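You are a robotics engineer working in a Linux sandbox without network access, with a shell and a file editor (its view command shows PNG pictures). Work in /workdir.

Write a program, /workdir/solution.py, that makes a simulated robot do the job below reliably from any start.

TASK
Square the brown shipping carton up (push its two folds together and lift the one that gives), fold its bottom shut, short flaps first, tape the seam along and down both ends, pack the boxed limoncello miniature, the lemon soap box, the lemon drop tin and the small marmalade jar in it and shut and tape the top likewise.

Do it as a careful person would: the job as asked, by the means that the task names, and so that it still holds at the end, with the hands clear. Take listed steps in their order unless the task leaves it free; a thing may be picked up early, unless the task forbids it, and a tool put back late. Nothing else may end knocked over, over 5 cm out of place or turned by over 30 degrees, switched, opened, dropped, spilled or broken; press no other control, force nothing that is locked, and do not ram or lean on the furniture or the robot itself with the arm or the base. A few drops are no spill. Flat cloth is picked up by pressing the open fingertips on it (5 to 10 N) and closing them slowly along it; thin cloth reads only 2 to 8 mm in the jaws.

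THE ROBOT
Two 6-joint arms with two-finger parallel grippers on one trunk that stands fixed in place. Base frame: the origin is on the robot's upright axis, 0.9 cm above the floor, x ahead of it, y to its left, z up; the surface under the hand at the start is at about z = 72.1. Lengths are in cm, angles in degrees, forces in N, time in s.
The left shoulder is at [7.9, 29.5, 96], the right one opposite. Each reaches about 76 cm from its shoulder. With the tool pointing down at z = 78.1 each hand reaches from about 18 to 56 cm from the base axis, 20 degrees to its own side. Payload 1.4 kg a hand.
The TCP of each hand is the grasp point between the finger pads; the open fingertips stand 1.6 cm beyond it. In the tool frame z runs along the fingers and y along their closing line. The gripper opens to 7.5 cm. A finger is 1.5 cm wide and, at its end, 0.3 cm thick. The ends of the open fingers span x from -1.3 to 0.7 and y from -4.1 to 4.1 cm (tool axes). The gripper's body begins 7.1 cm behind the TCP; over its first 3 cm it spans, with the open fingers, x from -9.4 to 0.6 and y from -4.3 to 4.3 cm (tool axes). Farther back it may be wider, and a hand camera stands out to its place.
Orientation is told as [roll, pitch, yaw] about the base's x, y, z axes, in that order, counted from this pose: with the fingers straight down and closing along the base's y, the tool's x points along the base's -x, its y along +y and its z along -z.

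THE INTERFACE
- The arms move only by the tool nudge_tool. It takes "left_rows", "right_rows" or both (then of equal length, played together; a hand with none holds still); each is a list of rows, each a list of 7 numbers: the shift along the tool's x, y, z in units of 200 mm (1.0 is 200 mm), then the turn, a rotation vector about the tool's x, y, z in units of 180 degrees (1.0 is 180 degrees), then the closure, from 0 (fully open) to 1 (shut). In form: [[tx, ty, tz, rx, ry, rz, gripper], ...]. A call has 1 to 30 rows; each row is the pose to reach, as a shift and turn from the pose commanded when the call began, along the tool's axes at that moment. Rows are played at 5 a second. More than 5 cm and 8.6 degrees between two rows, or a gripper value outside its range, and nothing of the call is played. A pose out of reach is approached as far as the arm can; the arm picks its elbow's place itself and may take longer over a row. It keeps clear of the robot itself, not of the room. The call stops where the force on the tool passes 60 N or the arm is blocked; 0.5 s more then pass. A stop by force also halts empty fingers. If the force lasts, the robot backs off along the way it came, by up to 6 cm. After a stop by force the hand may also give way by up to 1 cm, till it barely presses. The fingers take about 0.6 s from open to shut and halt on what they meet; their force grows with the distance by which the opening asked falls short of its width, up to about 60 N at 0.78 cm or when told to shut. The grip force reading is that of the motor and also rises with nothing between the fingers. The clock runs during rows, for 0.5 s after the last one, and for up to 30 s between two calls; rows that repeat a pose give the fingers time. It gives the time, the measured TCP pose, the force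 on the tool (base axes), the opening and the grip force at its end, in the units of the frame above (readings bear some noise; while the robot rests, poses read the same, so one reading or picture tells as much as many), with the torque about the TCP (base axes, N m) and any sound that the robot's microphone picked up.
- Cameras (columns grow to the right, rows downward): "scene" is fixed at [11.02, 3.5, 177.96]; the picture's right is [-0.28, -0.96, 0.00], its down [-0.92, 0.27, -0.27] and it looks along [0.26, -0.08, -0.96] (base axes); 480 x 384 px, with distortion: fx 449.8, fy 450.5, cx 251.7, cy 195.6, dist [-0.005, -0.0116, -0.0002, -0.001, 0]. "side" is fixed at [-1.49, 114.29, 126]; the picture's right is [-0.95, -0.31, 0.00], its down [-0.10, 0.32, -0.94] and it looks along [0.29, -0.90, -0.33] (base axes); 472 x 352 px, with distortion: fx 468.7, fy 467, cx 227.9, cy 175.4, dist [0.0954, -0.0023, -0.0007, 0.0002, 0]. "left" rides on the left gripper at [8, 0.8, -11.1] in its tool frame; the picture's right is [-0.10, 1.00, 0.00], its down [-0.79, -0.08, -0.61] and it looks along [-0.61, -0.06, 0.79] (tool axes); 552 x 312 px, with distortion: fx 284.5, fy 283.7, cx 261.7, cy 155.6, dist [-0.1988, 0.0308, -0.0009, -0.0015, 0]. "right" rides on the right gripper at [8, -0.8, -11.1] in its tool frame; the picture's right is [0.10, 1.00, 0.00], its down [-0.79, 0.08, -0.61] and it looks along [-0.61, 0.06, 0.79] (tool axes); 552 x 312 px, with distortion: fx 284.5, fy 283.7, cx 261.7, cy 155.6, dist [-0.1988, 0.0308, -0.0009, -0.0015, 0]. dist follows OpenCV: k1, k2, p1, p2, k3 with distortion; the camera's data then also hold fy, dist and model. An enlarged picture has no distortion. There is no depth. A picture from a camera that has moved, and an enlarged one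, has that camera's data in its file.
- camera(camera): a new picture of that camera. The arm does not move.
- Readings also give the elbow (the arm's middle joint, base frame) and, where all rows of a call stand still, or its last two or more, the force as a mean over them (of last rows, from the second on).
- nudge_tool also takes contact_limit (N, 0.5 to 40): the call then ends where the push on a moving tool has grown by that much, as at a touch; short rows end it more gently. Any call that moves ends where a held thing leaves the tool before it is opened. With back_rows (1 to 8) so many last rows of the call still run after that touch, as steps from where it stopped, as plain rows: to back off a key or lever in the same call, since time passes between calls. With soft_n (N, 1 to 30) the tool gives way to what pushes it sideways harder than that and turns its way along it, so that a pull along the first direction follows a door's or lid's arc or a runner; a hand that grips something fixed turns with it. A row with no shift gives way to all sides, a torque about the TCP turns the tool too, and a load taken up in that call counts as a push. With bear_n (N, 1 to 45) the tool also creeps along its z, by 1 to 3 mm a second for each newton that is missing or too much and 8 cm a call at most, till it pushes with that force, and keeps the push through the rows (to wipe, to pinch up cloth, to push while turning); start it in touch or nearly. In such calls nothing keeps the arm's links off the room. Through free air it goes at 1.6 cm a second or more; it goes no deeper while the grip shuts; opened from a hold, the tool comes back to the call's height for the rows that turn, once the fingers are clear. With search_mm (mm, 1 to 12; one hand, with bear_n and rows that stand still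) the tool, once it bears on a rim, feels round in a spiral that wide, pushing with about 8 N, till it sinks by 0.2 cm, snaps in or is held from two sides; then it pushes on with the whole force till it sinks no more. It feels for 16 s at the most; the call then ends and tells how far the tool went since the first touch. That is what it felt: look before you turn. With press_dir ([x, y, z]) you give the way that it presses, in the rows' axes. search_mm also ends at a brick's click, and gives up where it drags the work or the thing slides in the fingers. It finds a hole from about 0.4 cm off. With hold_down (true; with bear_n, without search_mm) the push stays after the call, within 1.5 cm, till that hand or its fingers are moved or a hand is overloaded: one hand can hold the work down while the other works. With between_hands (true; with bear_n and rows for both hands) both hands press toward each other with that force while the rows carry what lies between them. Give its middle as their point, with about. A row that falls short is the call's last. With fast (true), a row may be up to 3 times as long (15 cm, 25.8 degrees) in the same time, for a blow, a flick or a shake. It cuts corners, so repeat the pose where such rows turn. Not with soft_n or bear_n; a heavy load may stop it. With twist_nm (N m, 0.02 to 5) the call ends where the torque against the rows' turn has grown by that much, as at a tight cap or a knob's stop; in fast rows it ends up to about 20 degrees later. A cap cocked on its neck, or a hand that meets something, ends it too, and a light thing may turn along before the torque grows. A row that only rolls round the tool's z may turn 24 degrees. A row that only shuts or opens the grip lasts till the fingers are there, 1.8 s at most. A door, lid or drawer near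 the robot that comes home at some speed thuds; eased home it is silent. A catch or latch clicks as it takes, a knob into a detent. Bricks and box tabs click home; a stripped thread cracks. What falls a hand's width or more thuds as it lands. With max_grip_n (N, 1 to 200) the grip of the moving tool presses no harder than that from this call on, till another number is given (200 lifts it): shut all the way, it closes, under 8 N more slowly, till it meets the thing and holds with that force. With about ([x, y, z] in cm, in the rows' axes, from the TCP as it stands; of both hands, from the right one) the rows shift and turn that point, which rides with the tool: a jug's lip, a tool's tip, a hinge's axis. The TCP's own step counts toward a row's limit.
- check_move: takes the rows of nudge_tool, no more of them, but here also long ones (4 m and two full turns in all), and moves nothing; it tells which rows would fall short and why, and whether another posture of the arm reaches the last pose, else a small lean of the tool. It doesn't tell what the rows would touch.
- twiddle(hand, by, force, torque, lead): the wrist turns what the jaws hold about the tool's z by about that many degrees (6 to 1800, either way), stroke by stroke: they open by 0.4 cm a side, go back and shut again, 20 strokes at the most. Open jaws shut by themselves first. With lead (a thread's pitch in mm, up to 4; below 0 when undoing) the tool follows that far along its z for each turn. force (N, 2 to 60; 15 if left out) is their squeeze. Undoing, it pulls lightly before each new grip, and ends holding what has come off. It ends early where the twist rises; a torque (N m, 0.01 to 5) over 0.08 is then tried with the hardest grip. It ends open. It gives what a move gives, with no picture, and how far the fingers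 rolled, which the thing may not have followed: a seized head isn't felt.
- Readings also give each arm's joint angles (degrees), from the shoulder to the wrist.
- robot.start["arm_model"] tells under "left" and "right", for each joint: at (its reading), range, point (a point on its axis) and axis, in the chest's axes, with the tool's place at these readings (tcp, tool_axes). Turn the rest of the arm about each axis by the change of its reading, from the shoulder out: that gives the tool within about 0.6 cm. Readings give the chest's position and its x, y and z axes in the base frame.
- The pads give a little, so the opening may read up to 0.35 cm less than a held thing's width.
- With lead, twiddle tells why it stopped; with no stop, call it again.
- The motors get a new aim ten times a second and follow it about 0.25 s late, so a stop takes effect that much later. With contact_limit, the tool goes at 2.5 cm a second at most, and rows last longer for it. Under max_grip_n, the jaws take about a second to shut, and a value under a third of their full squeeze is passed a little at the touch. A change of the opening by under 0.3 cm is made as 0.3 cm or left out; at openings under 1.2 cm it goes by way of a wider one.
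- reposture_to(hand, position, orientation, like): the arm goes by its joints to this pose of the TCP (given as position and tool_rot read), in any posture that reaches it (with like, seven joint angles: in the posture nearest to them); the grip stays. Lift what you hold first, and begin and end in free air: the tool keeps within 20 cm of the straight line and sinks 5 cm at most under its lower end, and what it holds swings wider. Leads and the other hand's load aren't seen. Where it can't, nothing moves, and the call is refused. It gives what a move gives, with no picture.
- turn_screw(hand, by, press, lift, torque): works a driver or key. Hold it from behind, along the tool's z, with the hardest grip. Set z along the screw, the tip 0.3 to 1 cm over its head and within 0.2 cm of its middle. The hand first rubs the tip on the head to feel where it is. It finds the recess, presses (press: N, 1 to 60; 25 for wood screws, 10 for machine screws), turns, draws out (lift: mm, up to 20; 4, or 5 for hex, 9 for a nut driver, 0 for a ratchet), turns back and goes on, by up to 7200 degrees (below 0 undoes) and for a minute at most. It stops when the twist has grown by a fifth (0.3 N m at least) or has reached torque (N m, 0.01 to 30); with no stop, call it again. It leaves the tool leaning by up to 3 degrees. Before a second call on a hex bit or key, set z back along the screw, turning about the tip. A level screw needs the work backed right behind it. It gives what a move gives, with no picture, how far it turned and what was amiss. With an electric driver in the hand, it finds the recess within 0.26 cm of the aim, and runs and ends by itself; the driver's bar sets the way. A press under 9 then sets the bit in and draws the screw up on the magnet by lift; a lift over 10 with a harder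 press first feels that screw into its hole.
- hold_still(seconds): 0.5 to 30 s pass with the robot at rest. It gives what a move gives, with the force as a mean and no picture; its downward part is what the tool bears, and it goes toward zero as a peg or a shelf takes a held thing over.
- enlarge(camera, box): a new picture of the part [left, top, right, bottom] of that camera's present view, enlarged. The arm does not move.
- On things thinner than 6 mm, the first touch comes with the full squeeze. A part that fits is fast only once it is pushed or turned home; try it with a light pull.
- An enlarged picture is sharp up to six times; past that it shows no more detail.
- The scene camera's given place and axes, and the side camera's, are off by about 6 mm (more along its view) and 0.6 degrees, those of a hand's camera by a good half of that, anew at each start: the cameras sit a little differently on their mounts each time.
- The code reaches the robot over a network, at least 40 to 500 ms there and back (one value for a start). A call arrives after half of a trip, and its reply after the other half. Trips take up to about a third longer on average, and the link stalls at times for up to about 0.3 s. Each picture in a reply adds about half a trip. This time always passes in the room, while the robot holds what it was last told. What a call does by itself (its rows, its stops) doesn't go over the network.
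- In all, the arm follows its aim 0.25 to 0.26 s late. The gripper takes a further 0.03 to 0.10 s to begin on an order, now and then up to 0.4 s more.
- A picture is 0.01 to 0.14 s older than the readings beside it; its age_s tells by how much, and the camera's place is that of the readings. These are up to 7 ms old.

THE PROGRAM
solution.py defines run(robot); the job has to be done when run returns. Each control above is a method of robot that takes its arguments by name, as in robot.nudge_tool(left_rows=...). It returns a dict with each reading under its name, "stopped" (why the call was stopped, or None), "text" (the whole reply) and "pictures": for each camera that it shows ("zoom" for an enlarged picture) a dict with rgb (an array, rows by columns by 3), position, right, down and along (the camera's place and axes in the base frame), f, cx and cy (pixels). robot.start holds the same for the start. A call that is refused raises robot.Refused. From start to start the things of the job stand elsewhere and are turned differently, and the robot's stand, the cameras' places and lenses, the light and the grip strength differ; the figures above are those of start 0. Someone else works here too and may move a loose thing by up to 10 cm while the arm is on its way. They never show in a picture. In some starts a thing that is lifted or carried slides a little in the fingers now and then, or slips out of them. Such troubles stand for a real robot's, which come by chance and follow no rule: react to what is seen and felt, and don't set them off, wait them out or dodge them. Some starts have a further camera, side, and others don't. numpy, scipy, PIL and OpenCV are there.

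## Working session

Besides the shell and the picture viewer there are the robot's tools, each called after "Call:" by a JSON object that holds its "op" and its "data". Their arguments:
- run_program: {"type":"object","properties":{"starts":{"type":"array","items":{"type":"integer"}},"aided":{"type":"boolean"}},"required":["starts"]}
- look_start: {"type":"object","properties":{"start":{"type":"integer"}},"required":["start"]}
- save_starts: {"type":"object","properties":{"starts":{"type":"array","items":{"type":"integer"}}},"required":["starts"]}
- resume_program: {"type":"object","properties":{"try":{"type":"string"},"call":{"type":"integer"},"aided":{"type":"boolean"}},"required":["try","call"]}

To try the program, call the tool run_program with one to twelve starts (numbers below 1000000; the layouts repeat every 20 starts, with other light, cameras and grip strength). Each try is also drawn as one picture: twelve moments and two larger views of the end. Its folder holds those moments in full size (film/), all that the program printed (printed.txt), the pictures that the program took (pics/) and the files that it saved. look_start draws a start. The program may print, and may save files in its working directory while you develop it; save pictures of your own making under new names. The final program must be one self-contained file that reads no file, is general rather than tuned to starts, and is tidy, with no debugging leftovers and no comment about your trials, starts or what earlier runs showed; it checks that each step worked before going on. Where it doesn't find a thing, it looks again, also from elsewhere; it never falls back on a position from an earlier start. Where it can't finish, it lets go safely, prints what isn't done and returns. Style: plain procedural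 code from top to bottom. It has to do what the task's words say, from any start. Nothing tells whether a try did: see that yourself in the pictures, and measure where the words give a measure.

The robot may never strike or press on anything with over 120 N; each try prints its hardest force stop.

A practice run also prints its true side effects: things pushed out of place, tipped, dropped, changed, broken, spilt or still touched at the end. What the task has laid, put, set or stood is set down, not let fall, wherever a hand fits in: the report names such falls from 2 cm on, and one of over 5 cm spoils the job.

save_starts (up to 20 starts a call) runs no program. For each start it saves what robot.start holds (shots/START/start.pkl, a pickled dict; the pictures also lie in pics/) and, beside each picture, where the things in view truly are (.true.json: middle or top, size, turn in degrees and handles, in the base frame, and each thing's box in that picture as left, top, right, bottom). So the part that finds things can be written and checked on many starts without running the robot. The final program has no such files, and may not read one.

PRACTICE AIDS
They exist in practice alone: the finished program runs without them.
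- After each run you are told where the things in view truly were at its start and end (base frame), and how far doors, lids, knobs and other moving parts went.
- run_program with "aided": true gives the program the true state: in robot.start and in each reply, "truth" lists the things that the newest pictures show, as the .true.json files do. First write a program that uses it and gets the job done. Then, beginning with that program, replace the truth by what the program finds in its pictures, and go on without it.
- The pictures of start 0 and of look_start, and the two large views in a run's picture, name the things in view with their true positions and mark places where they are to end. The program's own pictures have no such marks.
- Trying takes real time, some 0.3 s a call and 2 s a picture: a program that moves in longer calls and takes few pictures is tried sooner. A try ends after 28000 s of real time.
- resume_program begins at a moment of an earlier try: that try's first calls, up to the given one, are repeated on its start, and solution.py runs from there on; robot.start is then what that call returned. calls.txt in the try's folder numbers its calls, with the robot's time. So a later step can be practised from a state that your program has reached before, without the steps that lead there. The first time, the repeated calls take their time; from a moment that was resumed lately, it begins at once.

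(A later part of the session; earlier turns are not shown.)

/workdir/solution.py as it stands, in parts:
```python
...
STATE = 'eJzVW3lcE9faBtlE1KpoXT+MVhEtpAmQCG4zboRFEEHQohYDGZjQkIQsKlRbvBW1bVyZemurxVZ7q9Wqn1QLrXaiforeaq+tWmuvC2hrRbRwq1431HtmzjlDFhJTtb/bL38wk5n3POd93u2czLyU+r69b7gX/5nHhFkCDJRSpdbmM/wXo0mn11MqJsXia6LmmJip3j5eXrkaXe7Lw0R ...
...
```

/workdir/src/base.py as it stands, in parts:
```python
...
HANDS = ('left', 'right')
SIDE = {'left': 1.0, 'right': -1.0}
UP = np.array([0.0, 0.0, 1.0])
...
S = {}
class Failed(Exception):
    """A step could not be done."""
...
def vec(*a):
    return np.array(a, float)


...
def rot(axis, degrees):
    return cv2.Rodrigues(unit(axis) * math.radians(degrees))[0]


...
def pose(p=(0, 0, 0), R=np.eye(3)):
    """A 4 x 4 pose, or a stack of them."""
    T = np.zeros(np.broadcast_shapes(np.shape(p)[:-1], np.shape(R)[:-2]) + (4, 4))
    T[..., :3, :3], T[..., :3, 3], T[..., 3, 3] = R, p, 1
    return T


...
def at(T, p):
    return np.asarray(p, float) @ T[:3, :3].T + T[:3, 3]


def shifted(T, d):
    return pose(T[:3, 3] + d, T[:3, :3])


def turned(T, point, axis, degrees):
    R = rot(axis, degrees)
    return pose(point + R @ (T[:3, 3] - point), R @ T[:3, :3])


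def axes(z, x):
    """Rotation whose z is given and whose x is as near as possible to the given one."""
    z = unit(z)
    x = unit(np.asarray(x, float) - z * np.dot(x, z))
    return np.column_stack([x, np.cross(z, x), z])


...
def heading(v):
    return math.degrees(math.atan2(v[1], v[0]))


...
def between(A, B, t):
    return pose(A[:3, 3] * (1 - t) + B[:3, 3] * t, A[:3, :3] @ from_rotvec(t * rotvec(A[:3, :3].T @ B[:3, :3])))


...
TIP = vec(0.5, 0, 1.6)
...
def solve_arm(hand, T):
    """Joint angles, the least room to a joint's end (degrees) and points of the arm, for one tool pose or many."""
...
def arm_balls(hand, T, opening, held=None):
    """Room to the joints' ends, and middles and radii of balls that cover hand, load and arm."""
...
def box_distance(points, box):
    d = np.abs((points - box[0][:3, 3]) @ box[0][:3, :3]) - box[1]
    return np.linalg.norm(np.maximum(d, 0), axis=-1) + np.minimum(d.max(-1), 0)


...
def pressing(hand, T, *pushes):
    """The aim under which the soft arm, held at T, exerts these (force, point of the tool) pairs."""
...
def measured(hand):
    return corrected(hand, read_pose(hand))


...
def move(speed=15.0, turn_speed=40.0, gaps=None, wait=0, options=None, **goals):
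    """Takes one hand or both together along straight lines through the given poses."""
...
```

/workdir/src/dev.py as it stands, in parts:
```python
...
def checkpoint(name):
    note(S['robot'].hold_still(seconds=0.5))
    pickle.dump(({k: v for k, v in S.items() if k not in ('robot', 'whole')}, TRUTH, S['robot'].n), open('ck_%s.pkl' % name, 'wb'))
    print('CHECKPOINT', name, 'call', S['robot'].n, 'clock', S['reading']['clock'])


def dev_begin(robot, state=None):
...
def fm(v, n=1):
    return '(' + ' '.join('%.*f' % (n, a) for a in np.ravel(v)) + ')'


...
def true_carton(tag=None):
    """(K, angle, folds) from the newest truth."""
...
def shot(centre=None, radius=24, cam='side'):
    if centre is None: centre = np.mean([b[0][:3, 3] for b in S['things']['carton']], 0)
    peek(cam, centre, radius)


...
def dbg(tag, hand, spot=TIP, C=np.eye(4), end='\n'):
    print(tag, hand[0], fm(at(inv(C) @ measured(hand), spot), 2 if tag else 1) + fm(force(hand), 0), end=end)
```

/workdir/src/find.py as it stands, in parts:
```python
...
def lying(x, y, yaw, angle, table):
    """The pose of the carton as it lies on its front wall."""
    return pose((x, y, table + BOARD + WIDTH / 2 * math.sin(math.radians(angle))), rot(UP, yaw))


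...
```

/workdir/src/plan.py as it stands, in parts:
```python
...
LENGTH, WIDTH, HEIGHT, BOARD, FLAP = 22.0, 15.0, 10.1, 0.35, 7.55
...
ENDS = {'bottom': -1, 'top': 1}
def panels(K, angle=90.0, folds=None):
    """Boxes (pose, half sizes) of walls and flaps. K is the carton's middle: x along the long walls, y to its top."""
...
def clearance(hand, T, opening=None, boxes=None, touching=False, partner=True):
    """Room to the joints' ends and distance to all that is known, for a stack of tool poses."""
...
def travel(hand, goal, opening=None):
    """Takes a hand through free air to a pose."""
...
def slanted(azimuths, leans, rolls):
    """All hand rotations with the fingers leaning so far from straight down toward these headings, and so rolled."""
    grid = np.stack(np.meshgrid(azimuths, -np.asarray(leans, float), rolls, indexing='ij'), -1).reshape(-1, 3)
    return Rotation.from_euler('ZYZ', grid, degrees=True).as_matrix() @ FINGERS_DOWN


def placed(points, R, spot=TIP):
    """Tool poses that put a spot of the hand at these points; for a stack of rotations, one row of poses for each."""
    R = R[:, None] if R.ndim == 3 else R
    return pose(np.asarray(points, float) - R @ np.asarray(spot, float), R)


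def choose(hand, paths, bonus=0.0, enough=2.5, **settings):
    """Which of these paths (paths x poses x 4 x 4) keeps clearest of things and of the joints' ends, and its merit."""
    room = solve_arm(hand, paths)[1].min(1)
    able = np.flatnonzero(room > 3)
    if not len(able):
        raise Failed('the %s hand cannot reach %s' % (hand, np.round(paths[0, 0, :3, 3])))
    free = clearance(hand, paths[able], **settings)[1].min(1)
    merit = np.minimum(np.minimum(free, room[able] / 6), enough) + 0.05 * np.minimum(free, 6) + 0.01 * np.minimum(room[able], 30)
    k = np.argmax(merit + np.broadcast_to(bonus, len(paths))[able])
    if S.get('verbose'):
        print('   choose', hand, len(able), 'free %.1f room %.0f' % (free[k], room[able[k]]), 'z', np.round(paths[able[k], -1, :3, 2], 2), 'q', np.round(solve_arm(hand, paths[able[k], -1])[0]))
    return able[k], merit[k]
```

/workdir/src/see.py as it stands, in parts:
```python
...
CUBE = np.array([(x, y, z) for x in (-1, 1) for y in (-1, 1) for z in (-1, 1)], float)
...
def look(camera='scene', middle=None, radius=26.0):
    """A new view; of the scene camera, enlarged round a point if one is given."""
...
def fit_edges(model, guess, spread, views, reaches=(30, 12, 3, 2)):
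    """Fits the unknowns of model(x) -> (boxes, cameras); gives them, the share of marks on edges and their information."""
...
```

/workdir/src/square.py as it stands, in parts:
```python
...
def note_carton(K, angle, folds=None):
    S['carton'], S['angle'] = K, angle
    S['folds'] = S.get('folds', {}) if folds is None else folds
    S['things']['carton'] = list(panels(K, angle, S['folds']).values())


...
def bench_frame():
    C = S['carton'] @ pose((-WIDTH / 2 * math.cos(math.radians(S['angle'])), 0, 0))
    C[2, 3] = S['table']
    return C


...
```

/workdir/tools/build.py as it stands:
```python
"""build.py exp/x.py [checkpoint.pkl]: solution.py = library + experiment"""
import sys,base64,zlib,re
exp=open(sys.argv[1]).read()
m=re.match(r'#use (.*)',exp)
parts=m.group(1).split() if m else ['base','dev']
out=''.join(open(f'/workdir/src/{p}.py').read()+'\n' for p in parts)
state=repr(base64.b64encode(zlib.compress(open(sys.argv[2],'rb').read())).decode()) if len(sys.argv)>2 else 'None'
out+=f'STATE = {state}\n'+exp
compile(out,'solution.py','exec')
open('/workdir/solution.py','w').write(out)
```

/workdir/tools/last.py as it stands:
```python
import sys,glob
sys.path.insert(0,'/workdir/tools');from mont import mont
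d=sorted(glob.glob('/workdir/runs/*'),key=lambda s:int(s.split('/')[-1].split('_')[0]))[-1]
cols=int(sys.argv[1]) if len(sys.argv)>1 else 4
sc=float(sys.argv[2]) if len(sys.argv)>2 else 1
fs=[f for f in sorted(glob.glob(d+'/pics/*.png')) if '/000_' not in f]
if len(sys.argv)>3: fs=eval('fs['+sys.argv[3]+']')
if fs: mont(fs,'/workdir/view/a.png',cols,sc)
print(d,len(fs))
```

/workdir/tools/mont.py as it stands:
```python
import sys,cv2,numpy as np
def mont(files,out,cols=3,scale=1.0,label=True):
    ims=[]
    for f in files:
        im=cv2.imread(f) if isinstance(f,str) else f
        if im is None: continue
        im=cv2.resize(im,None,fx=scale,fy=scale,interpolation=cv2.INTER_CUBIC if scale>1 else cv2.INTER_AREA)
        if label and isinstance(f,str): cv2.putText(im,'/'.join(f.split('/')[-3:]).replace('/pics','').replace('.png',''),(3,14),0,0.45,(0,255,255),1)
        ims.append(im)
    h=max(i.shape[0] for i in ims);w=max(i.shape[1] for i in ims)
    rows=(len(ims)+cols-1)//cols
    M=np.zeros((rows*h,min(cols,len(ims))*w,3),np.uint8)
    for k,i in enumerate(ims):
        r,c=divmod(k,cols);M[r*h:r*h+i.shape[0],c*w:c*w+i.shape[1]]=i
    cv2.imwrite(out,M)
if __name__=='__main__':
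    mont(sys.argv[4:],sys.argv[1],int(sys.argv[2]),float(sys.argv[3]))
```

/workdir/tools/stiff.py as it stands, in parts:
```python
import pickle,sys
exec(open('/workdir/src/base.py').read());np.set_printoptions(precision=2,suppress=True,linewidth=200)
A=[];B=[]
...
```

View /workdir/view/a.png

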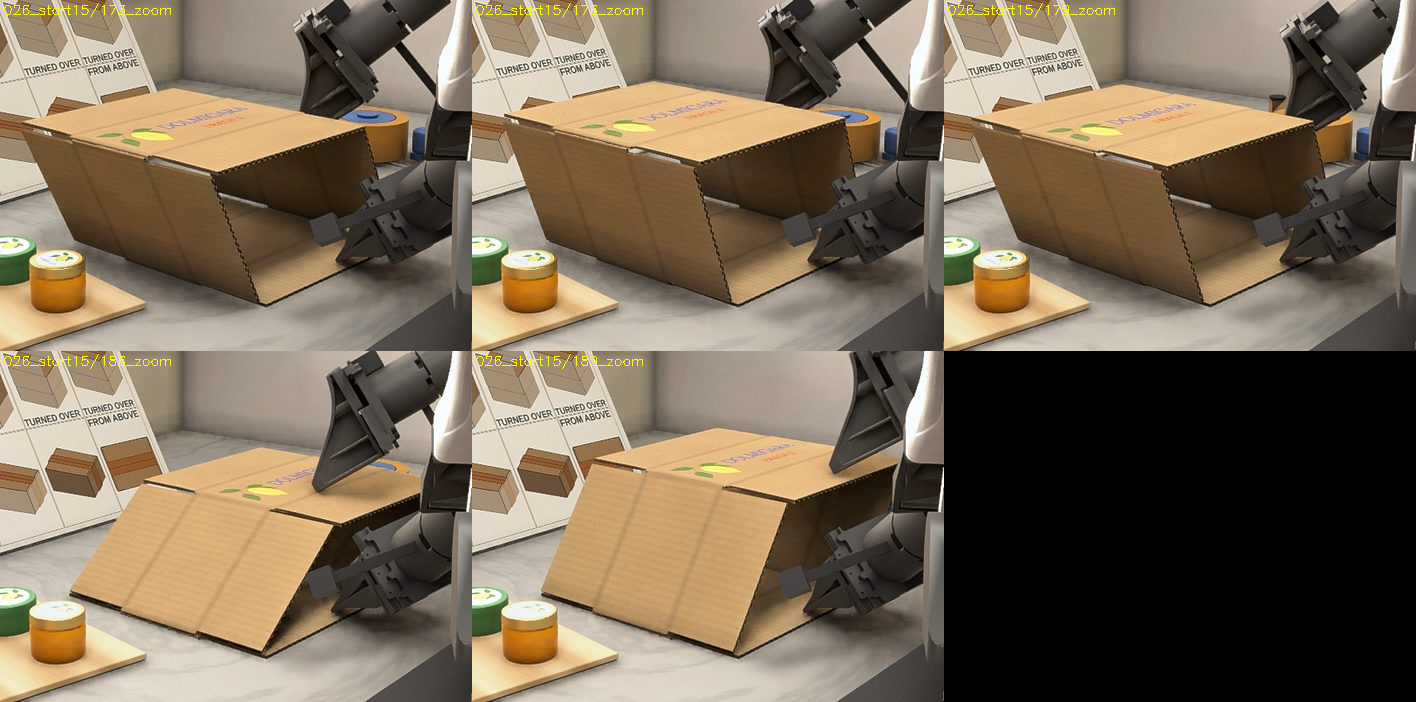

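```bash
cd /workdir && cat src/see.py src/find.py tools/dry.py tools/lib.py
```

```text
# ---------------------------------------------------------------- pictures

def project(view, points, camera=None):
    """Pixels and depths of points."""
    p = at(inv(view['pose'] if camera is None else camera), points)
    depth = np.maximum(p[..., 2], 0.5)
    x, y = np.clip(p[..., 0] / depth, -2.5, 2.5), np.clip(p[..., 1] / depth, -2.5, 2.5)
    k1, k2, p1, p2, k3 = view['dist']
    r = x * x + y * y
    gain = 1 + np.polyval([k3, k2, k1, 0], np.minimum(r, 2.5))
    bent = np.stack([x * gain + 2 * p1 * x * y + p2 * (r + 2 * x * x), y * gain + p1 * (r + 2 * y * y) + 2 * p2 * x * y], -1)
    return bent * view['focal'] + view['centre'], p[..., 2]


def sample(image, pixels, outside=0):
    pixels = np.asarray(pixels, np.float32)
    grid = pixels.reshape(-1, 1, 2) if pixels.ndim < 3 else pixels
    found = cv2.remap(np.asarray(image, np.float32), grid, None, cv2.INTER_LINEAR, borderValue=(outside,) * 3)
    return found.reshape(pixels.shape[:-1] + image.shape[2:])


CUBE = np.array([(x, y, z) for x in (-1, 1) for y in (-1, 1) for z in (-1, 1)], float)
STAR = np.vstack([np.eye(3), -np.eye(3), CUBE / math.sqrt(3)])
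ROBOT_PARTS = (range(0, 24, 2), range(1, 24, 2), range(24, 36), range(36, 39), [39], range(-13, -9), range(-10, -3), range(-4, 0), [-1, 34])


def paint(mask, view, points):
    """Marks the outline of these points in a mask."""
    pixels, depth = project(view, points)
    if (depth > 2.5).sum() > 2:
        cv2.fillConvexPoly(mask, cv2.convexHull(pixels[depth > 2.5].round().astype(np.int32)), 1)
    return mask


def camera_pose(view):
    carrier = corrected(view['owner'], view['read']) if view['owner'] in HANDS else np.eye(4)
    return carrier @ view['given'] @ S['mounts'][view['owner']]


def view_of(picture, owner):
    """A picture with its camera, its warmth and brightness, and a mask of where the robot shows in it."""
    rgb = np.asarray(picture['rgb'], np.float32)
    view = {'pose': pose(picture['position'], axes(picture['along'], picture['right'])), 'rgb': rgb,
            'focal': vec(picture['f'], picture.get('fy') or picture['f']), 'centre': vec(picture['cx'], picture['cy']),
            'dist': vec(*picture['dist']) if picture.get('dist') is not None else np.zeros(5)}
    view['owner'] = owner
    if owner in HANDS:
        view['read'] = read_pose(owner)
    view['given'] = inv(view.get('read', np.eye(4))) @ view['pose']
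    view['pose'] = camera_pose(view)
    soft = np.log(cv2.GaussianBlur(rgb, (0, 0), 0.6) + 8)
    view['warmth'], view['light'] = soft[..., 0] - soft[..., 2], soft[..., :2].mean(-1)
    view['hidden'] = np.zeros(rgb.shape[:2], np.uint8)
    for hand in HANDS:
        _, middles, radii = arm_balls(hand, measured(hand), gap(hand))
        for part in ROBOT_PARTS[:3] if hand == owner else ROBOT_PARTS:
            grown = radii[part] + (0.45 if hand == owner else 1.0)
            paint(view['hidden'], view, (middles[part, None] + STAR * grown[:, None, None]).reshape(-1, 3))
    return view


def look(camera='scene', middle=None, radius=26.0):
    """A new view; of the scene camera, enlarged round a point if one is given."""
    if middle is None:
        return view_of(S['robot'].camera(camera=camera)['pictures'][camera], camera)
    whole = view_of(S['robot'].start['pictures']['scene'], 'scene') if 'whole' not in S else S['whole']
    pixel, depth = project(whole, middle)
    size = vec(*whole['rgb'].shape[1::-1])
    half = size * min(0.5, whole['focal'][0] * radius / depth / size.min())
    pixel = np.clip(pixel, half, size - half)
    box = [int(v) for v in np.r_[pixel - half, pixel + half]]
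    return view_of(S['robot'].enlarge(camera='scene', box=box)['pictures']['zoom'], 'scene')


MAP_CELL = 0.5
MAP = np.stack(np.meshgrid(np.arange(-5, 105, MAP_CELL), np.arange(-105, 65, MAP_CELL), 0.0, indexing='ij'), -1)[:, :, 0]


def from_above(view, image, height, outside=0):
    """An image of the view laid on the map, as if all that it shows lay at this height."""
    return sample(image, project(view, MAP + UP * height)[0], outside)


def stamp(yaw, low, high):
    """A turned rectangle, given by two corners, as a kernel that takes the mean over the map."""
    cells = np.arange(-60, 61) * MAP_CELL
    local = np.stack(np.meshgrid(cells, cells, indexing='ij'), -1) @ rot(UP, yaw)[:2, :2]
    inside = ((local >= low) & (local <= high)).all(-1).astype(np.float32)
    return inside / inside.sum()


def mean_over(image, kernel):
    return cv2.filter2D(np.asarray(image, np.float32), -1, kernel, borderType=cv2.BORDER_CONSTANT)


# ---------------------------------------------------------------- fitting boxes to pictures

def cast(eye, targets, boxes):
    """For rays from the eye through the targets: the share of the way to the first hit, and the box and face axis hit."""
    share, which, face = np.full(len(targets), np.inf), np.full(len(targets), -1), np.zeros(len(targets), int)
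    for i, (T, half) in enumerate(boxes):
        start, way = at(inv(T), eye), (targets - eye) @ T[:3, :3] + 1e-9
        a, b = (-half - start) / way, (half - start) / way
        enter = np.minimum(a, b)
        hit = (enter.max(1) < np.maximum(a, b).min(1)) & (enter.max(1) < share) & (enter.max(1) > 0)
        share[hit], which[hit], face[hit] = enter.max(1)[hit], i, enter.argmax(1)[hit]
    return share, which, face


def edge_marks(view, camera, boxes):
    """Points on the visible edges of card panels: box, own place, normal in the picture and weights of the three cues."""
    which, local, along = [], [], []
    for i, (T, half) in enumerate(boxes):
        for axis in (0, 1):
            steps = np.linspace(0.4 - half[axis], half[axis] - 0.4, int(2.5 * half[axis]))
            for corner in CUBE[CUBE[:, axis] > 0] * half * (1 - np.eye(3)[axis]):
                local.append(corner + np.outer(steps, np.eye(3)[axis]))
                which += [i] * len(steps)
                along += [T[:3, axis]] * len(steps)
    which, local, along = np.array(which), np.vstack(local), np.array(along)
    points, eye = mark_places(boxes, which, local), camera[:3, 3]
    pixels, depth = project(view, points, camera)
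    aside = np.cross(along, points - eye)
    aside *= (0.6 * depth / view['focal'][0] / np.linalg.norm(aside, axis=1))[:, None]
    normal = project(view, points + aside, camera)[0] - pixels
    normal /= np.linalg.norm(normal, axis=1)[:, None] + 1e-9
    (_, box_a, face_a), (_, box_b, face_b) = cast(eye, points - aside, boxes), cast(eye, points + aside, boxes)
    facing = np.array([T[:3, 2] for T, _ in boxes])
    inner = (box_a >= 0) & (box_b >= 0)
    flap = np.array([abs(half[1] - FLAP / 2) < 0.3 for _, half in boxes] + [False])
    cut = (flap[box_a] & (face_a < 2)) * 1.0 - (flap[box_b] & (face_b < 2))
    outline = ((box_b >= 0) * 1.0 - (box_a >= 0)) * np.where(cut == 0, 1, 0.4)
    crease = inner & (face_a == 2) & (face_b == 2) & (np.abs((facing[box_a] * facing[box_b]).sum(1)) < 0.9)
    cues = np.column_stack([outline, 0.6 * cut, crease])
    keep = cues.any(1) & (depth > 3) & (sample(view['hidden'], pixels, 1) == 0) & ((1 - cast(eye, points, boxes)[0]) * depth < 0.05)
    return which[keep], local[keep], normal[keep], cues[keep]


def mark_places(boxes, which, local):
    T = np.array([box[0] for box in boxes])[which]
    return np.einsum('nij,nj->ni', T[:, :3, :3], local) + T[:, :3, 3]


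def edge_scores(view, pixels, normal, cues, reach):
    """How much each place, in half pixels along each mark's normal, looks like its edge (0 to 1)."""
    line = pixels[:, None] + normal[:, None] * np.arange(-reach - 1, reach + 1.1, 0.5)[:, None]
    warmth, light, hidden = sample(view['warmth'], line), sample(view['light'], line), sample(view['hidden'], line, 1) > 0
    warmth, light = (warmth[:, 4:] - warmth[:, :-4]) / 0.12, (light[:, 4:] - light[:, :-4]) / 0.15
    step = np.maximum(cues[:, :1] * warmth + cues[:, 1:2] * light + cues[:, 2:] * np.abs(light), 0)
    return np.where(hidden[:, 4:] | hidden[:, :-4], 0.1, step ** 2 / (1 + step ** 2))


def best_shift(scores, slopes, middle, spread):
    """The change of the unknowns that brings most marks on to edges, by a random search that narrows."""
    dice = np.random.default_rng(0)
    mean, cover, half = middle * 0, np.diag(spread ** 2), scores.shape[1] // 2
    cover *= min(1, (half / 4) ** 2 / np.mean((slopes ** 2) @ spread ** 2))
    for blur in np.geomspace(half / 5, 1.5, 9):
        table = ndimage.gaussian_filter1d(ndimage.maximum_filter1d(scores, 1 + int(blur), 1), blur / 1.5, 1, mode='constant')
        tries = dice.multivariate_normal(mean, cover, 500)
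        place = np.clip(np.round(2 * tries @ slopes.T).astype(int) + half, 0, 2 * half)
        merit = table[np.arange(len(table)), place].mean(1) - 0.004 * (((tries - middle) / spread) ** 2).sum(1)
        elite = tries[np.argsort(-merit)[:50]]
        mean, cover = elite.mean(0), 0.85 * np.atleast_2d(np.cov(elite.T)) + 0.15 * cover
    return mean


def fit_edges(model, guess, spread, views, reaches=(30, 12, 3, 2)):
    """Fits the unknowns of model(x) -> (boxes, cameras); gives them, the share of marks on edges and their information."""
    x, spread = np.array(guess, float), np.array(spread, float)
    for reach in reaches:
        boxes, cameras = model(x)
        marks = [edge_marks(view, camera, boxes) for view, camera in zip(views, cameras)]
        used = [i for i, m in enumerate(marks) if len(m[0]) > 10]
        if not used:
            return x, 0.0, np.diag(spread ** -2)

        def pixels(values):
            boxes, cameras = model(values)
            return [project(views[i], mark_places(boxes, *marks[i][:2]), cameras[i])[0] for i in used]

        now, normal = pixels(x), np.vstack([marks[i][2] for i in used])
        slopes = np.column_stack([((np.vstack(pixels(x + d)) - np.vstack(now)) * normal).sum(1) for d in np.eye(len(x)) * 0.01]) / 0.01
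        scores = np.vstack([edge_scores(views[i], p, *marks[i][2:], reach) for i, p in zip(used, now)])
        if reach > 4:
            x = x + best_shift(scores, slopes, guess - x, spread)
            continue
        sharp = (scores / (1 - scores) + 1e-6) ** 3
        offset = sharp @ np.arange(-reach, reach + 0.1, 0.5) / sharp.sum(1)
        change = 0 * x
        for _ in range(6):
            weight = scores.max(1) ** 2 / (1 + ((offset - slopes @ change) / 0.7) ** 2) ** 2
            information = 0.1 * (slopes.T * weight) @ slopes + np.diag(spread ** -2)
            change = np.linalg.solve(information, 0.1 * slopes.T @ (weight * offset) + (guess - x) / spread ** 2)
        x = x + change
    return x, np.mean((scores.max(1) > 0.4) & (np.abs(offset - slopes @ change) < 1.2)), information
# ---------------------------------------------------------------- finding the flat carton, and calibration on it

FLAT_ANGLE = 2.0


def lying(x, y, yaw, angle, table):
    """The pose of the carton as it lies on its front wall."""
    return pose((x, y, table + BOARD + WIDTH / 2 * math.sin(math.radians(angle))), rot(UP, yaw))


def bench_colour(view):
    """Warmth of the bare bench top in this view."""
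    near = (np.abs(MAP[..., :2] - (52, -15)) < (20, 35)).all(-1) & (from_above(view, view['hidden'], S['table'], 1) == 0)
    counts, steps = np.histogram(from_above(view, view['warmth'], S['table'])[near], 40, (-0.4, 0.4))
    return steps[np.argmax(ndimage.gaussian_filter1d(counts * 1.0, 1.5))] + 0.01


def find_flat_carton(view):
    """Pose of the flat carton, the bench height by its size, and how well it fits."""
    z = S['table'] + 1
    seen = from_above(view, view['hidden'], z, 1) == 0
    warmth = from_above(view, view['warmth'], z) - bench_colour(view)
    light = from_above(view, view['light'], z) - np.percentile(view['light'], 75)
    card = np.where((warmth > 0.3) & (warmth < 1.1) & (light > -0.6), 1.0, -1.0) * seen
    tries = []
    for yaw in range(0, 180, 4):
        inner, outer = stamp(yaw, (-18.5, -12.5), (18.5, 12.5)), stamp(yaw, (-22.5, -16.5), (22.5, 16.5))
        merit = mean_over(card, 2.0 * (inner > 0) - (outer > 0))
        tries.append((merit.max(), yaw, *MAP[np.unravel_index(merit.argmax(), merit.shape)][:2]))
    _, yaw, x, y = max(tries)
    print_of = [np.std(warmth[seen & (np.linalg.norm(MAP - vec(x, y, 0) - s * 7 * toward(yaw), axis=-1) < 6)]) for s in (1, -1)]
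    yaw = wrap(yaw + 180 * (print_of[1] > print_of[0]))
    found, share, _ = fit_edges(lambda v: (list(panels(lying(*v[:3], FLAT_ANGLE, v[3]), FLAT_ANGLE).values()), [view['pose']]),
                                (x, y, yaw, S['table']), (1, 1, 3, 1), [view], (10, 3, 2))
    return lying(*found[:3], FLAT_ANGLE, found[3]), found[3], share


def fingertip_pixels(views):
    """Where the tips of the open fingers show in the views of one hand: (point of the tool, pixel) pairs."""
    light, pairs = np.median([v['light'] for v in views], 0), []
    for side in (1, -1):
        tip = vec(0.7, 3.87 * side, 1.6)
        corner = project(views[0], tip, views[0]['given'])[0].astype(int) - 32
        patch = light[corner[1]:corner[1] + 75, corner[0]:corner[0] + 64]
        dark, bright = np.percentile(patch[50:], 10), np.median(patch[:25])
        labels, count = ndimage.label(patch < (dark + bright) / 2)
        rows, columns = np.nonzero(labels == 1 + np.argmax(np.bincount(labels[-1], minlength=2)[1:]))
        if bright - dark > 0.3 and len(rows) and rows.min() > 1:
            pairs.append((tip, corner + vec(columns[rows <= rows.min() + 1].mean(), rows.min() - 0.5)))
    return pairs


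def viewpoints(hand, target, count):
    """Clear hand poses, as unlike each other as may be, from which the hand's camera sees a point."""
    q = np.random.default_rng(0).uniform((-40, -30, 35, -75, 30, -105), (85, 80, 150, 78, 150, 105), (250000, 6))
    T = tool_pose(hand, q)
    sight = target - T[:, :3, 3] - T[:, :3, :3] @ vec(8, 0, -11.1)
    far = np.linalg.norm(sight, axis=1)
    good = ((T[:, :3, :3] @ unit((-0.5, 0, 0.87)) * sight).sum(1) > 0.99 * far) & (far > 25) & (far < 36) & (-sight[:, 2] > 0.6 * far)
    q, T = q[good], T[good]
    q = q[(clearance(hand, T, FULL_GAP)[1] > 5) & (np.abs(solve_arm(hand, T)[0] - q).max(1) < 1)]
    if len(q) < count:
        raise Failed('the %s hand gets no view of the carton' % hand)
    picks = [np.argmin(q[:, 5])]
    while len(picks) < count:
        picks.append(np.argmax(np.linalg.norm((q[:, None] - q[picks]) / q.std(0), axis=2).min(1)))
    return tool_pose(hand, q[sorted(picks, key=lambda i: q[i, 5])])


def small_move(v):
    return pose(v[:3], from_rotvec(v[3:6]))


def adjust(K, views, reaches):
    """Finds joint offsets, camera mounts and bench height from views of the flat carton; gives the carton's pose."""
    boxes, fixes = list(panels(K, FLAT_ANGLE).values()), []
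    for view in views:
        view['pose'] = camera_pose(view)
        x, share, information = fit_edges(lambda v: (boxes, [view['pose'] @ small_move(v)]), np.zeros(6), (1.5, 1.5, 1.5, 4, 4, 4),
                                          [view], reaches)
        if share > 0.5:
            fixes.append((view, inv(view['pose'] @ small_move(x)) @ K, np.linalg.cholesky(information).T))
    if any(sum(view['owner'] == hand for view, _, _ in fixes) < 3 for hand in HANDS):
        raise Failed('the hand cameras do not show the carton well')
    own = {hand: [view for view in views if view['owner'] == hand] for hand in HANDS}
    tips = [(own[hand][0], *pair) for hand in HANDS for pair in fingertip_pixels(own[hand])]
    guess = np.r_[K[:2, 3], heading(K[:3, 0]), S['table'], np.zeros(30)]
    spread = np.r_[2, 2, 3, 2, np.tile((0.7, 0.8, 0.9, 2.5, 2.5, 2.5), 2), np.tile((0.3, 0.3, 0.45, 0.35, 0.35, 0.35), 3) * np.repeat((1, 1, 1.6), 6)]

    def take(x):
        S['offsets'] = {'left': x[4:10], 'right': x[10:16]}
        S['mounts'] = {'left': small_move(x[16:]), 'right': small_move(x[22:]), 'scene': small_move(x[28:])}
        S['table'] = x[3]
        return lying(*x[:3], FLAT_ANGLE, x[3])

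    def misfit(x):
        back, parts = inv(take(x)), [(x - guess) / spread]
        for view, carton_seen, weight in fixes:
            miss = carton_seen @ back @ camera_pose(view)
            parts.append(weight @ np.r_[miss[:3, 3], rotvec(miss[:3, :3])])
        for view, tip, pixel in tips:
            parts.append(project(view, tip, view['given'] @ S['mounts'][view['owner']])[0] - pixel)
        return np.concatenate(parts)

    found = optimize.least_squares(misfit, guess, loss='soft_l1', f_scale=2, x_scale=spread, max_nfev=15)
    if S.get('verbose'):
        print('   calibrated on', len(fixes), 'of', len(views), 'tips', len(tips), 'cost %.0f' % found.cost, 'table %.2f' % found.x[3], np.round(found.x[4:16], 1))
    return take(found.x)


def park(*hands):
    for hand in hands:
        travel(hand, tool_pose(hand, vec(-25, -25, 85, 70, 90, 0)))


def calibrate(K):
    """Looks at the flat carton from many postures, to learn where the hands and cameras truly are."""
    views = []
    for hand in HANDS:
        for T in viewpoints(hand, K[:3, 3], 9):
            travel(hand, T, FULL_GAP)
            note(S['robot'].hold_still(seconds=0.5))
            views.append(look(hand))
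        park(hand)
    views.append(look('scene', K[:3, 3]))
    for reaches in ((45, 20, 8, 3, 2), (6, 3, 2, 2)):
        K = adjust(K, views, reaches)
    S['aim'] = {hand: corrected(hand, S['sent'][hand]) for hand in HANDS}
    return K, views
"""dry.py START: plays solution.py against an ideal stand-in robot to catch reach errors and typos."""
import sys,pickle,runpy,json,glob,numpy as np,os
s=int(sys.argv[1]); G=runpy.run_path('/workdir/solution.py'); G=G['run'].__globals__
st=pickle.load(open(f'/workdir/shots/{s}/start.pkl','rb'))
st['truth']=[t for f in glob.glob(f'/workdir/shots/{s}/pics/*.true.json') for t in json.load(open(f))['things']]
def reply():
    r=dict(st);r['truth']=[];r['text']='clock'
    for h in ('left','right'):
        T=G['S']['sent'][h]; r[h+'_position']=list(T[:3,3]); r[h+'_tool_rot']=list(G['Rotation'].from_matrix(T[:3,:3]@G['FINGERS_DOWN']).as_euler('xyz',degrees=True)); r[h+'_finger_gap']=G['S']['gap'][h]
    return r
class R:
    start=st
    class Refused(Exception):pass
    def __getattr__(self,n):
        def c(**k):
            r=reply(); r['pictures']=dict(st['pictures'],zoom=st['pictures']['scene']); return r
        return c
if G.get('STATE'):
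    import base64,zlib
    R.start=dict(pickle.loads(zlib.decompress(base64.b64decode(G['STATE'])))[0]['reading'])
os.chdir('/tmp'); G['adjust']=lambda K,*a:K
if len(sys.argv)<3: G['print']=lambda *a,**k:None
G['run'](R()); print('dry ok')
import sys,os
sys.path.insert(0,'/workdir/tools')
from mont import mont
for _p in os.environ.get('PARTS','base plan see find dev').split(): exec(compile(open(f'/workdir/src/{_p}.py').read(),_p,'exec'))
def draw(view,boxes,camera=None,im=None,col=None):
    im=view['rgb'][:,:,::-1].astype(np.uint8).copy() if im is None else im
    camera=view['pose'] if camera is None else camera
    w,l,n,c=edge_marks(view,camera,boxes)
    if len(w):
        for p,k in zip(project(view,mark_places(boxes,w,l),camera)[0],np.abs(c).argmax(1)): cv2.circle(im,tuple((p*8).round().astype(int)),6,col or [(0,0,255),(0,255,0),(255,0,0)][k],-1,cv2.LINE_AA,3)
    cv2.drawContours(im,cv2.findContours(view['hidden'],cv2.RETR_LIST,cv2.CHAIN_APPROX_NONE)[0],-1,(255,255,0),1)
    return im
class Rb:
    def __init__(s,st): s.start=st
def load(s):
    st=pickle.load(open(f'/workdir/shots/{s}/start.pkl','rb')); begin(Rb(st)); S['table']=72.7; return st
```

```bash
cd /workdir && python3 - <<'E'
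s=open('src/base.py').read()
s=s.replace("""    d = np.abs((points - box[0][:3, 3]) @ box[0][:3, :3]) - box[1]""","""    d = np.abs((points - box[0][..., None, :3, 3]) @ box[0][..., :3, :3]) - box[1]""")
open('src/base.py','w').write(s)
s=open('src/plan.py').read()
s=s[:s.index('def choose(')]+'''def merits(hand, paths, bonus=0.0, enough=2.5, **settings):
    """How well each of these paths (paths x poses x 4 x 4) keeps clear of things and of the joints' ends."""
    room = solve_arm(hand, paths)[1].min(1)
    able = room > 3
    if not able.any():
        raise Failed('the %s hand cannot reach %s' % (hand, np.round(paths[0, 0, :3, 3])))
    free = np.full(len(paths), -99.0)
    free[able] = clearance(hand, paths[able], **settings)[1].min(1)
    least = np.minimum(free, room / 6)
    return np.minimum(least, enough) + 3 * np.minimum(least - 0.5, 0) + 0.05 * np.minimum(free, 6) + 0.01 * np.minimum(room, 30) + bonus


def choose(hand, paths, bonus=0.0, enough=2.5, **settings):
    """Which of these paths is the best, and its merit."""
    merit = merits(hand, paths, bonus, enough, **settings)
    k = np.argmax(merit)
    dbg_choice(hand, paths[k], settings)
    return k, merit[k]


def hands_apart(left, right, opening):
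    """The least distance between the two arms, for stacks of poses."""
    (_, a, radii), (_, b, _) = arm_balls('left', left, opening), arm_balls('right', right, opening)
    square = (a ** 2).sum(-1)[..., None] + (b ** 2).sum(-1)[..., None, :] - 2 * a @ np.swapaxes(b, -1, -2)
    return (np.sqrt(np.maximum(square, 0)) - radii - radii[:, None]).min((-1, -2))


def choose_pair(paths, bonus, enough=1.5, **settings):
    """The best two paths to be played together, one of each hand's."""
    best = {}
    for hand in HANDS:
        merit = merits(hand, paths[hand], bonus[hand], enough, partner=False, **settings)
        order = np.argsort(-merit)[:max(1, np.sum(merit > merit.max() - 4))]
        order = order[np.unique(np.geomspace(1, len(order), 70).astype(int) - 1)]
        best[hand] = paths[hand][order], merit[order]
    free = np.array([hands_apart(path, best['right'][0], settings['opening']).min(1) for path in best['left'][0]])
    total = best['left'][1][:, None] + best['right'][1] + np.minimum(free, 3) + 3 * np.minimum(free - 1.5, 0)
    pair = {hand: best[hand][0][k] for hand, k in zip(HANDS, np.unravel_index(total.argmax(), total.shape))}
    dbg_choice('left', pair['left'], dict(settings, partner=pair['right'])); dbg_choice('right', pair['right'], dict(settings, partner=False))
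    return pair
'''
open('src/plan.py','w').write(s)
open('src/dev.py','a').write('''

def dbg_choice(hand, path, settings):
    if S.get('verbose'):
        room, free = clearance(hand, path, **settings)
        print('   choose', hand[0], 'free %.1f room %.0f' % (free.min(), room.min()), 'z', fm(path[-1, :3, 2], 2), 'q', fm(solve_arm(hand, path[-1])[0], 0))
''')
E
cat > src/handle.py <<'E'
# ---------------------------------------------------------------- turning the carton and folding its flaps

SHORT, LONG = ('left', 'right'), ('front', 'back')


def resting(K, angle=90.0, folds=None):
    """The pose, raised or lowered till the carton stands on the bench."""
    lowest = min(at(T, CUBE * half)[:, 2].min() for T, half in panels(K, angle, S['folds'] if folds is None else folds).values())
    return shifted(K, (S['table'] - lowest) * UP)


def see_carton(spread=1.5, angle_spread=2.0, flaps=(), flap_spread=15.0):
    """Finds the carton again near where it should be, with its squareness and the angles of these flaps."""
    K, views = S['carton'], [look('scene', S['carton'][:3, 3], 26)]

    def state(v):
        folds = {**S['folds'], **dict(zip(flaps, v[4:]))}
        return resting(shifted(turned(K, K[:3, 3], UP, v[2]), (*v[:2], 0)), v[3], folds), v[3], folds

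    found, share, _ = fit_edges(lambda v: (list(panels(*state(v)).values()), [view['pose'] for view in views]),
                                [0, 0, 0, S['angle']] + [S['folds'].get(flap, 0) for flap in flaps],
                                [spread, spread, 4 * spread, angle_spread] + [flap_spread] * len(flaps), views, (45, 20, 8, 3, 2))
    note_carton(*state(found))
    if S.get('verbose'):
        print('   seen', fm(S['carton'][:3, 3]), 'az %.0f' % heading(S['carton'][:3, 0]), fm(found[3:]), 'share %.2f' % share)
    return S['carton']


def surroundings(*states):
    """Boxes of all things, with the carton in these states (pose, angle, folds), one for each pose of a path."""
    moving = zip(*[panels(*state).values() for state in states])
    return ([box for name, thing in S['things'].items() if name != 'carton' for box in thing]
            + [(np.array([T for T, _ in boxes]), boxes[0][1]) for boxes in moving])


def turn_over(goal):
    """Both hands clasp the carton by its end walls, lift it, turn it and set it down in another pose."""
    K, goal, opening = S['carton'], resting(goal), 6.0
    high = [between(K, goal, t) for t in np.linspace(0, 1, 7)]
    way = [K] + [shifted(resting(T), 2.5 * UP) for T in high] + [goal]
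    paths, bonus, inward = {}, {}, {}
    for hand in HANDS:
        inward[hand] = -SIDE[hand] * np.sign(K[1, 0]) * vec(1, 0, 0)
        turns = np.concatenate([slanted(range(0, 360, 10), range(0, 26, 5), [0]), slanted(range(0, 360, 10), range(0, 46, 5), [180])])
        turns = axes(-inward[hand], (0, 1, 0)) @ turns @ rot(UP, 180)
        paths[hand] = np.array(way) @ placed([-inward[hand] * (LENGTH / 2 + BOARD)], turns)
        bonus[hand] = turns[:, :, 2] @ inward[hand]
    paths = choose_pair(paths, bonus, opening=opening, touching=True, boxes=surroundings(*[(T, 90, S['folds']) for T in way]))

    def clasp(k, squeeze, off=0.0):
        push = {hand: way[k][:3, :3] @ inward[hand] for hand in HANDS}
        return {hand: pressing(hand, shifted(paths[hand][k], -off * push[hand]), (squeeze * push[hand], TIP)) for hand in HANDS}

    for hand, T in clasp(0, 0, 2.5).items():
        travel(hand, T, opening)
    move(speed=4, **clasp(0, 0))
    move(speed=6, **clasp(0, 6)); shot()
    steps = [clasp(k, 6) for k in range(1, len(way))]
    move(speed=10, turn_speed=25, wait=1, **{hand: [step[hand] for step in steps] for hand in HANDS}); true_carton('down'); shot()
    move(speed=5, **clasp(-1, 0, 3))
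    note_carton(goal, S['angle'])


def flap_point(flap, angle, along, radius, off=0.3):
    """A point just off the outer face of a flap that stands at this angle."""
    return at(panels(S['carton'], S['angle'], {flap: angle})[flap][0], (along, ENDS[flap[1]] * (radius - FLAP / 2), -BOARD / 2 - off))
E
cat > exp/e12.py <<'E'
#use base plan see find square handle dev
def run(robot):
    robot=dev_begin(robot,STATE); S['whole']=look()
    C=bench_frame(); note_carton(lying(*at(C,(0,1,0))[:2],heading(C[:3,0])+3,90,S['table']),90)
    T=measured('left'); move(left=[T,shifted(T,1.5*UP-3*C[:3,1]),shifted(T,5*UP-5*C[:3,1])],speed=6)
    K=see_carton()
    goal=pose((44,-17,0),rot(UP,-90)@rot((1,0,0),-90))
    turn_over(goal); K=see_carton(); true_carton('stood'); checkpoint('stood')
E
python3 tools/build.py exp/e12.py runs/025_start15/ck_over.pkl; sed -i "s/^os.chdir('\/tmp'); G\['adjust'\]=lambda K,\*a:K/os.chdir('\/tmp'); G['adjust']=lambda K,*a:K; G['fit_edges']=lambda m,g,*a:(np.array(g,float),1,None); G['true_carton']=lambda *a:(G['S']['carton'],90,G['S']['folds'])/" tools/dry.py; time python3 tools/dry.py 15 v
```

```text
   seen (53.5 -13.6 79.2) az -96 (90.0) share 1.00
   choose l free 1.3 room 10 z (-0.03 -0.98 -0.17) q (25 46 109 -41 25 -11)
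   choose r free 2.5 room 4 z (-0.11 0.77 -0.63) q (-21 57 76 78 48 61)
   seen (44.0 -17.0 83.9) az -90 (90.0) share 1.00
CHECKPOINT stood call 138 clock 0.0
dry ok
real	0m2.368s
user	0m2.212s
sys	0m0.169s
```

Call:
{"op": "resume_program", "data": {"try": "025_start15", "call": 124, "aided": true}}

```text
start 15: the program ran to its end; ended at 352 s after 13 calls; force stops 0; side effects: order carton back is still touched; picture: runs/027_start15/film.png
truly, at the start (base frame, cm): brown shipping carton middle [49.6, -11.7, 72.2], turned -96.0 degrees; boxed limoncello miniature middle [62.2, 21.3, 74.7], turned 172.0 degrees; brown shipping carton inside top [45.1, -11.2, 79.9], turned -96.0 degrees; lemon soap box middle [63.9, 29.9, 74.3], turned 172.0 degrees; lemon drop tin middle [64.5, 9.8, 74.2], turned 169.0 degrees; small marmalade jar middle [55.7, 11.5, 74.8], turned 169.0 degrees; brown shipping carton front bottom flap middle [40.7, -10.8, 72.2], turned to 0.0 degrees (shut 90.0, open 0.0); brown shipping carton back bottom flap middle [39.2, -25.7, 73.1], turned to 0.0 degrees (shut 90.0, open 0.0); brown shipping carton left bottom flap middle [41.5, -7.3, 72.8], turned to 0.0 degrees (shut 90.0, open 0.0); brown shipping carton back wall middle [48.0, -26.6, 73.1], turned to 178.0 degrees (shut 90.0, open 0.0); brown shipping carton left wall middle [49.9, -8.2, 72.8], turned to 2.0 degrees (shut 90.0, open 0.0); terracotta tile middle [45.8, 64.3, 72.5], turned -88.0 degrees; brown shipping carton front top flap middle [58.4, -12.6, 72.2], turned to 0.0 degrees (shut 90.0, open 0.0); brown shipping carton left top flap middle [58.4, -9.1, 72.8], turned to 0.0 degrees (shut 90.0, open 0.0); brown shipping carton back top flap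 middle [56.9, -27.5, 73.1], turned to 0.0 degrees (shut 90.0, open 0.0); folded blue t-shirt middle [65.2, 64.1, 77.2], turned -87.0 degrees
truly, at the end (base frame, cm): brown shipping carton middle [45.5, -13.3, 72.2], turned -93.0 degrees; boxed limoncello miniature middle [62.2, 21.3, 74.7], turned 172.0 degrees; brown shipping carton inside top [41.0, -13.1, 79.9], turned -93.0 degrees; lemon soap box middle [63.9, 29.9, 74.3], turned 172.0 degrees; lemon drop tin middle [64.5, 9.8, 74.2], turned 169.0 degrees; small marmalade jar middle [55.7, 11.5, 74.8], turned 169.0 degrees; brown shipping carton right wall middle [44.6, -29.6, 77.6], turned to 46.0 degrees (shut 90.0, open 0.0); brown shipping carton back wall middle [44.9, -23.7, 83.4], turned to 134.0 degrees (shut 90.0, open 0.0); brown shipping carton left wall middle [45.8, -7.4, 77.9], turned to 46.0 degrees (shut 90.0, open 0.0); brown shipping carton right bottom flap middle [36.1, -29.1, 77.7], turned to 1.3 degrees (shut 90.0, open 0.0); brown shipping carton left bottom flap middle [37.3, -6.9, 77.9], turned to 0.6 degrees (shut 90.0, open 0.0); brown shipping carton right top flap middle [53.1, -30.1, 77.6], turned to -0.0 degrees (shut 90.0, open 0.0); brown shipping carton back bottom flap middle [36.1, -23.2, 83.3], turned to 0.6 degrees (shut 90.0, open 0.0); brown shipping carton back top flap middle [53.8, -24.2, 83.4], turned to 0.2 degrees (shut 90.0, open 0.0); brown shipping carton left top flap middle [54.3, -7.8, 77.9], turned to 0.0 degrees (shut 90.0, open 0.0); brown shipping carton front bottom flap middle [36.6, -12.8, 72.3], turned to 0.9 degrees (shut 90.0, open 0.0)
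truly, parts that move: brown shipping carton front bottom flap turns from 90 (shut) to 0 (open) degrees: 0 at the start, 0 to 1 on the way, 0.9 at the end; brown shipping carton back bottom flap turns from 90 (shut) to 0 (open) degrees: 0 at the start, 0 to 0.6 on the way, 0.6 at the end; brown shipping carton left bottom flap turns from 90 (shut) to 0 (open) degrees: 0 at the start, 0 to 0.6 on the way, 0.6 at the end; brown shipping carton back wall turns from 90 (shut) to 0 (open) degrees: 178 at the start, 90.1 to 178 on the way, 134 at the end; brown shipping carton left wall turns from 90 (shut) to 0 (open) degrees: 2 at the start, 2 to 89.9 on the way, 46 at the end; brown shipping carton front top flap turns from 90 (shut) to 0 (open) degrees: 0 at the start, 0 to 0.1 on the way, 0.1 at the end; brown shipping carton left top flap turns from 90 (shut) to 0 (open) degrees: 0 at the start, 0 to 0 on the way, 0 at the end; brown shipping carton back top flap turns from 90 (shut) to 0 (open) degrees: 0 at the start, 0 to 0.2 on the way, 0.2 at the end
   seen (52.9 -12.1 79.2) az -95 (89.1) share 0.75
   choose l free 0.9 room 13 z (-0.14 -0.91 -0.40) q (27 47 88 11 29 -29)
   choose r free 2.5 room 4 z (-0.11 0.77 -0.63) q (-21 57 76 78 48 61)
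[133] down carton (45.7 -18.6 79.9) e az -94 z -0.00 fz -0.00 nz 1.00 ang 87.9  rb=1
   seen (41.8 -17.3 83.9) az -84 (89.0) share 0.06
[136] stood carton (45.2 -18.5 77.8) e az -93 z -0.00 fz -0.00 nz 1.00 ang 46.0  rb=1
CHECKPOINT stood call 137 clock 351.4
```

```bash
cd /workdir && python3 tools/last.py 4 1 '-4:'
```

```text
/workdir/runs/027_start15 4
```

View /workdir/view/a.png

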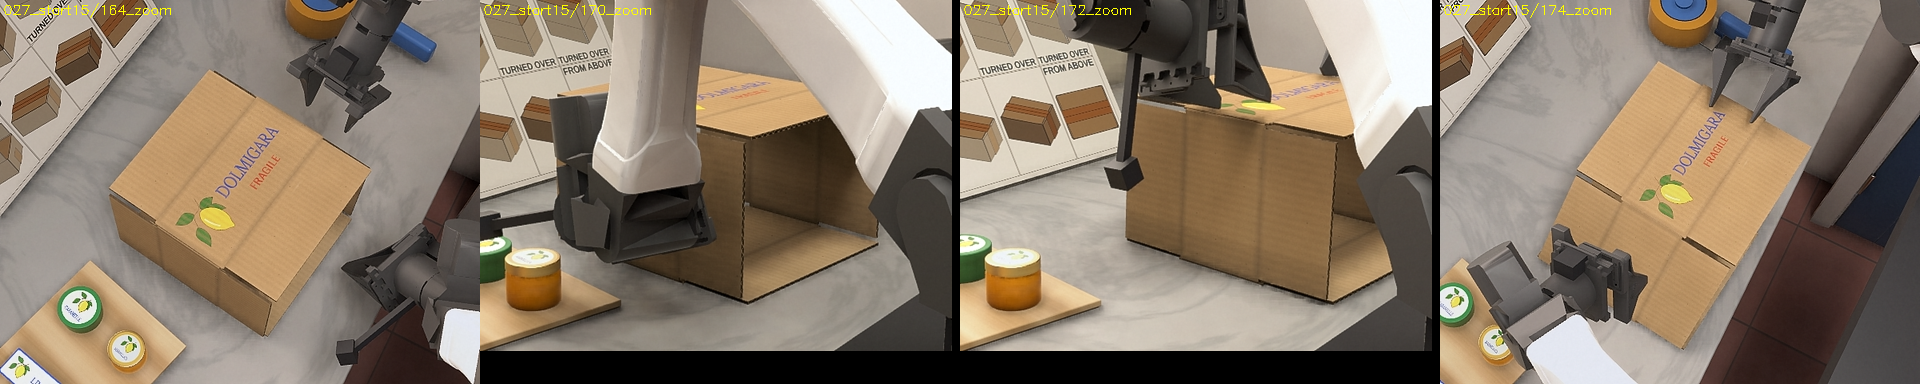

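```bash
cd /workdir && ls runs/027_start15/film; cat > tools/film.py <<'E'
import sys,glob
sys.path.insert(0,'/workdir/tools');from mont import mont
d=sorted(glob.glob('/workdir/runs/*'),key=lambda s:int(s.split('/')[-1].split('_')[0]))[-1] if len(sys.argv)<5 else glob.glob('/workdir/runs/%s*'%sys.argv[4])[0]
fs=eval('sorted(glob.glob(d+"/film/*"))['+sys.argv[3]+']')
mont(fs,'/workdir/view/a.png',int(sys.argv[1]),float(sys.argv[2]))
E
python3 tools/film.py 3 0.7 '-6:'; tail -n 14 runs/027_start15/calls.txt | cut -c1-100
```

```text
00_315s.png
01_315s.png
02_317s.png
03_317s.png
04_317s.png
05_317s.png
06_336s.png
07_336s.png
08_336s.png
09_336s.png
10_352s.png
11_352s.png
124 316.9 s hold_still
125 317.3 s camera
126 321.6 s nudge_tool
127 322.1 s enlarge
128 330.4 s nudge_tool
129 335.7 s nudge_tool
130 337.4 s nudge_tool
131 339.0 s nudge_tool
132 339.4 s enlarge
133 346.4 s nudge_tool
134 346.9 s enlarge
135 349.1 s nudge_tool
136 349.5 s enlarge
137 351.4 s hold_still
```

View /workdir/view/a.png

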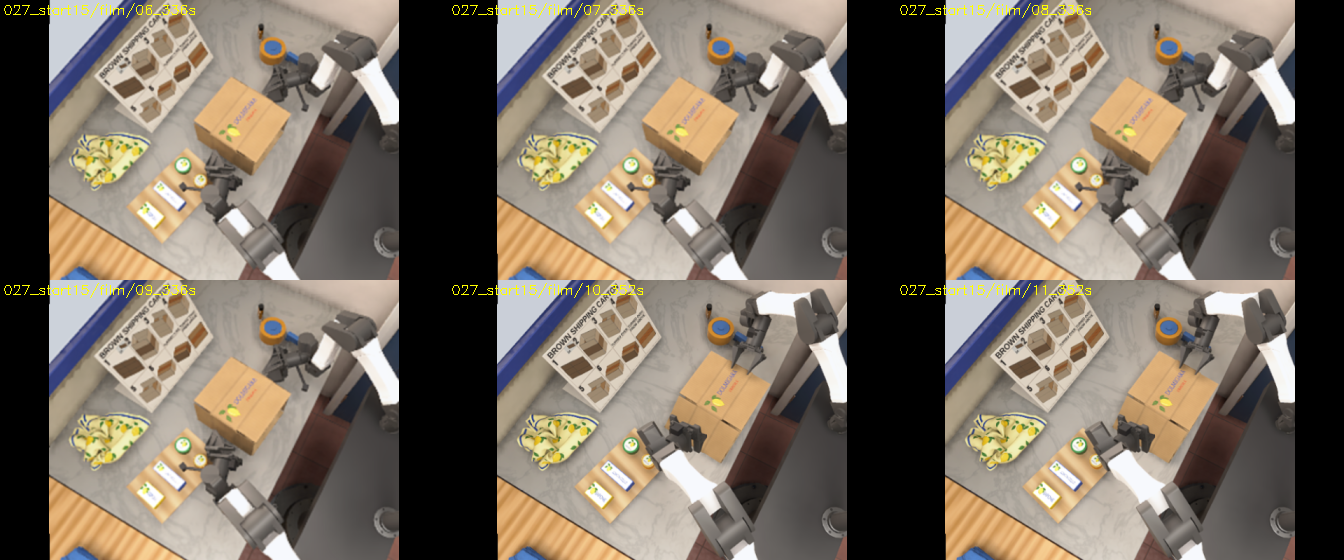

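```bash
cd /workdir && python3 - <<'E'
s=open('src/handle.py').read()
s=s.replace("""    move(speed=10, turn_speed=25, wait=1, **{hand: [step[hand] for step in steps] for hand in HANDS}); true_carton('down'); shot()
""","""    for k, step in enumerate([clasp(0, 6)] + steps):
        move(speed=10, turn_speed=25, **step); dbg('', 'left', TIP, way[k], end=''); dbg('', 'right', TIP, way[k], end=' '); true_carton(''); shot(cam='scene')
""")
open('src/handle.py','w').write(s)
E
python3 tools/build.py exp/e12.py runs/025_start15/ck_over.pkl
```

```text
(no output)
```

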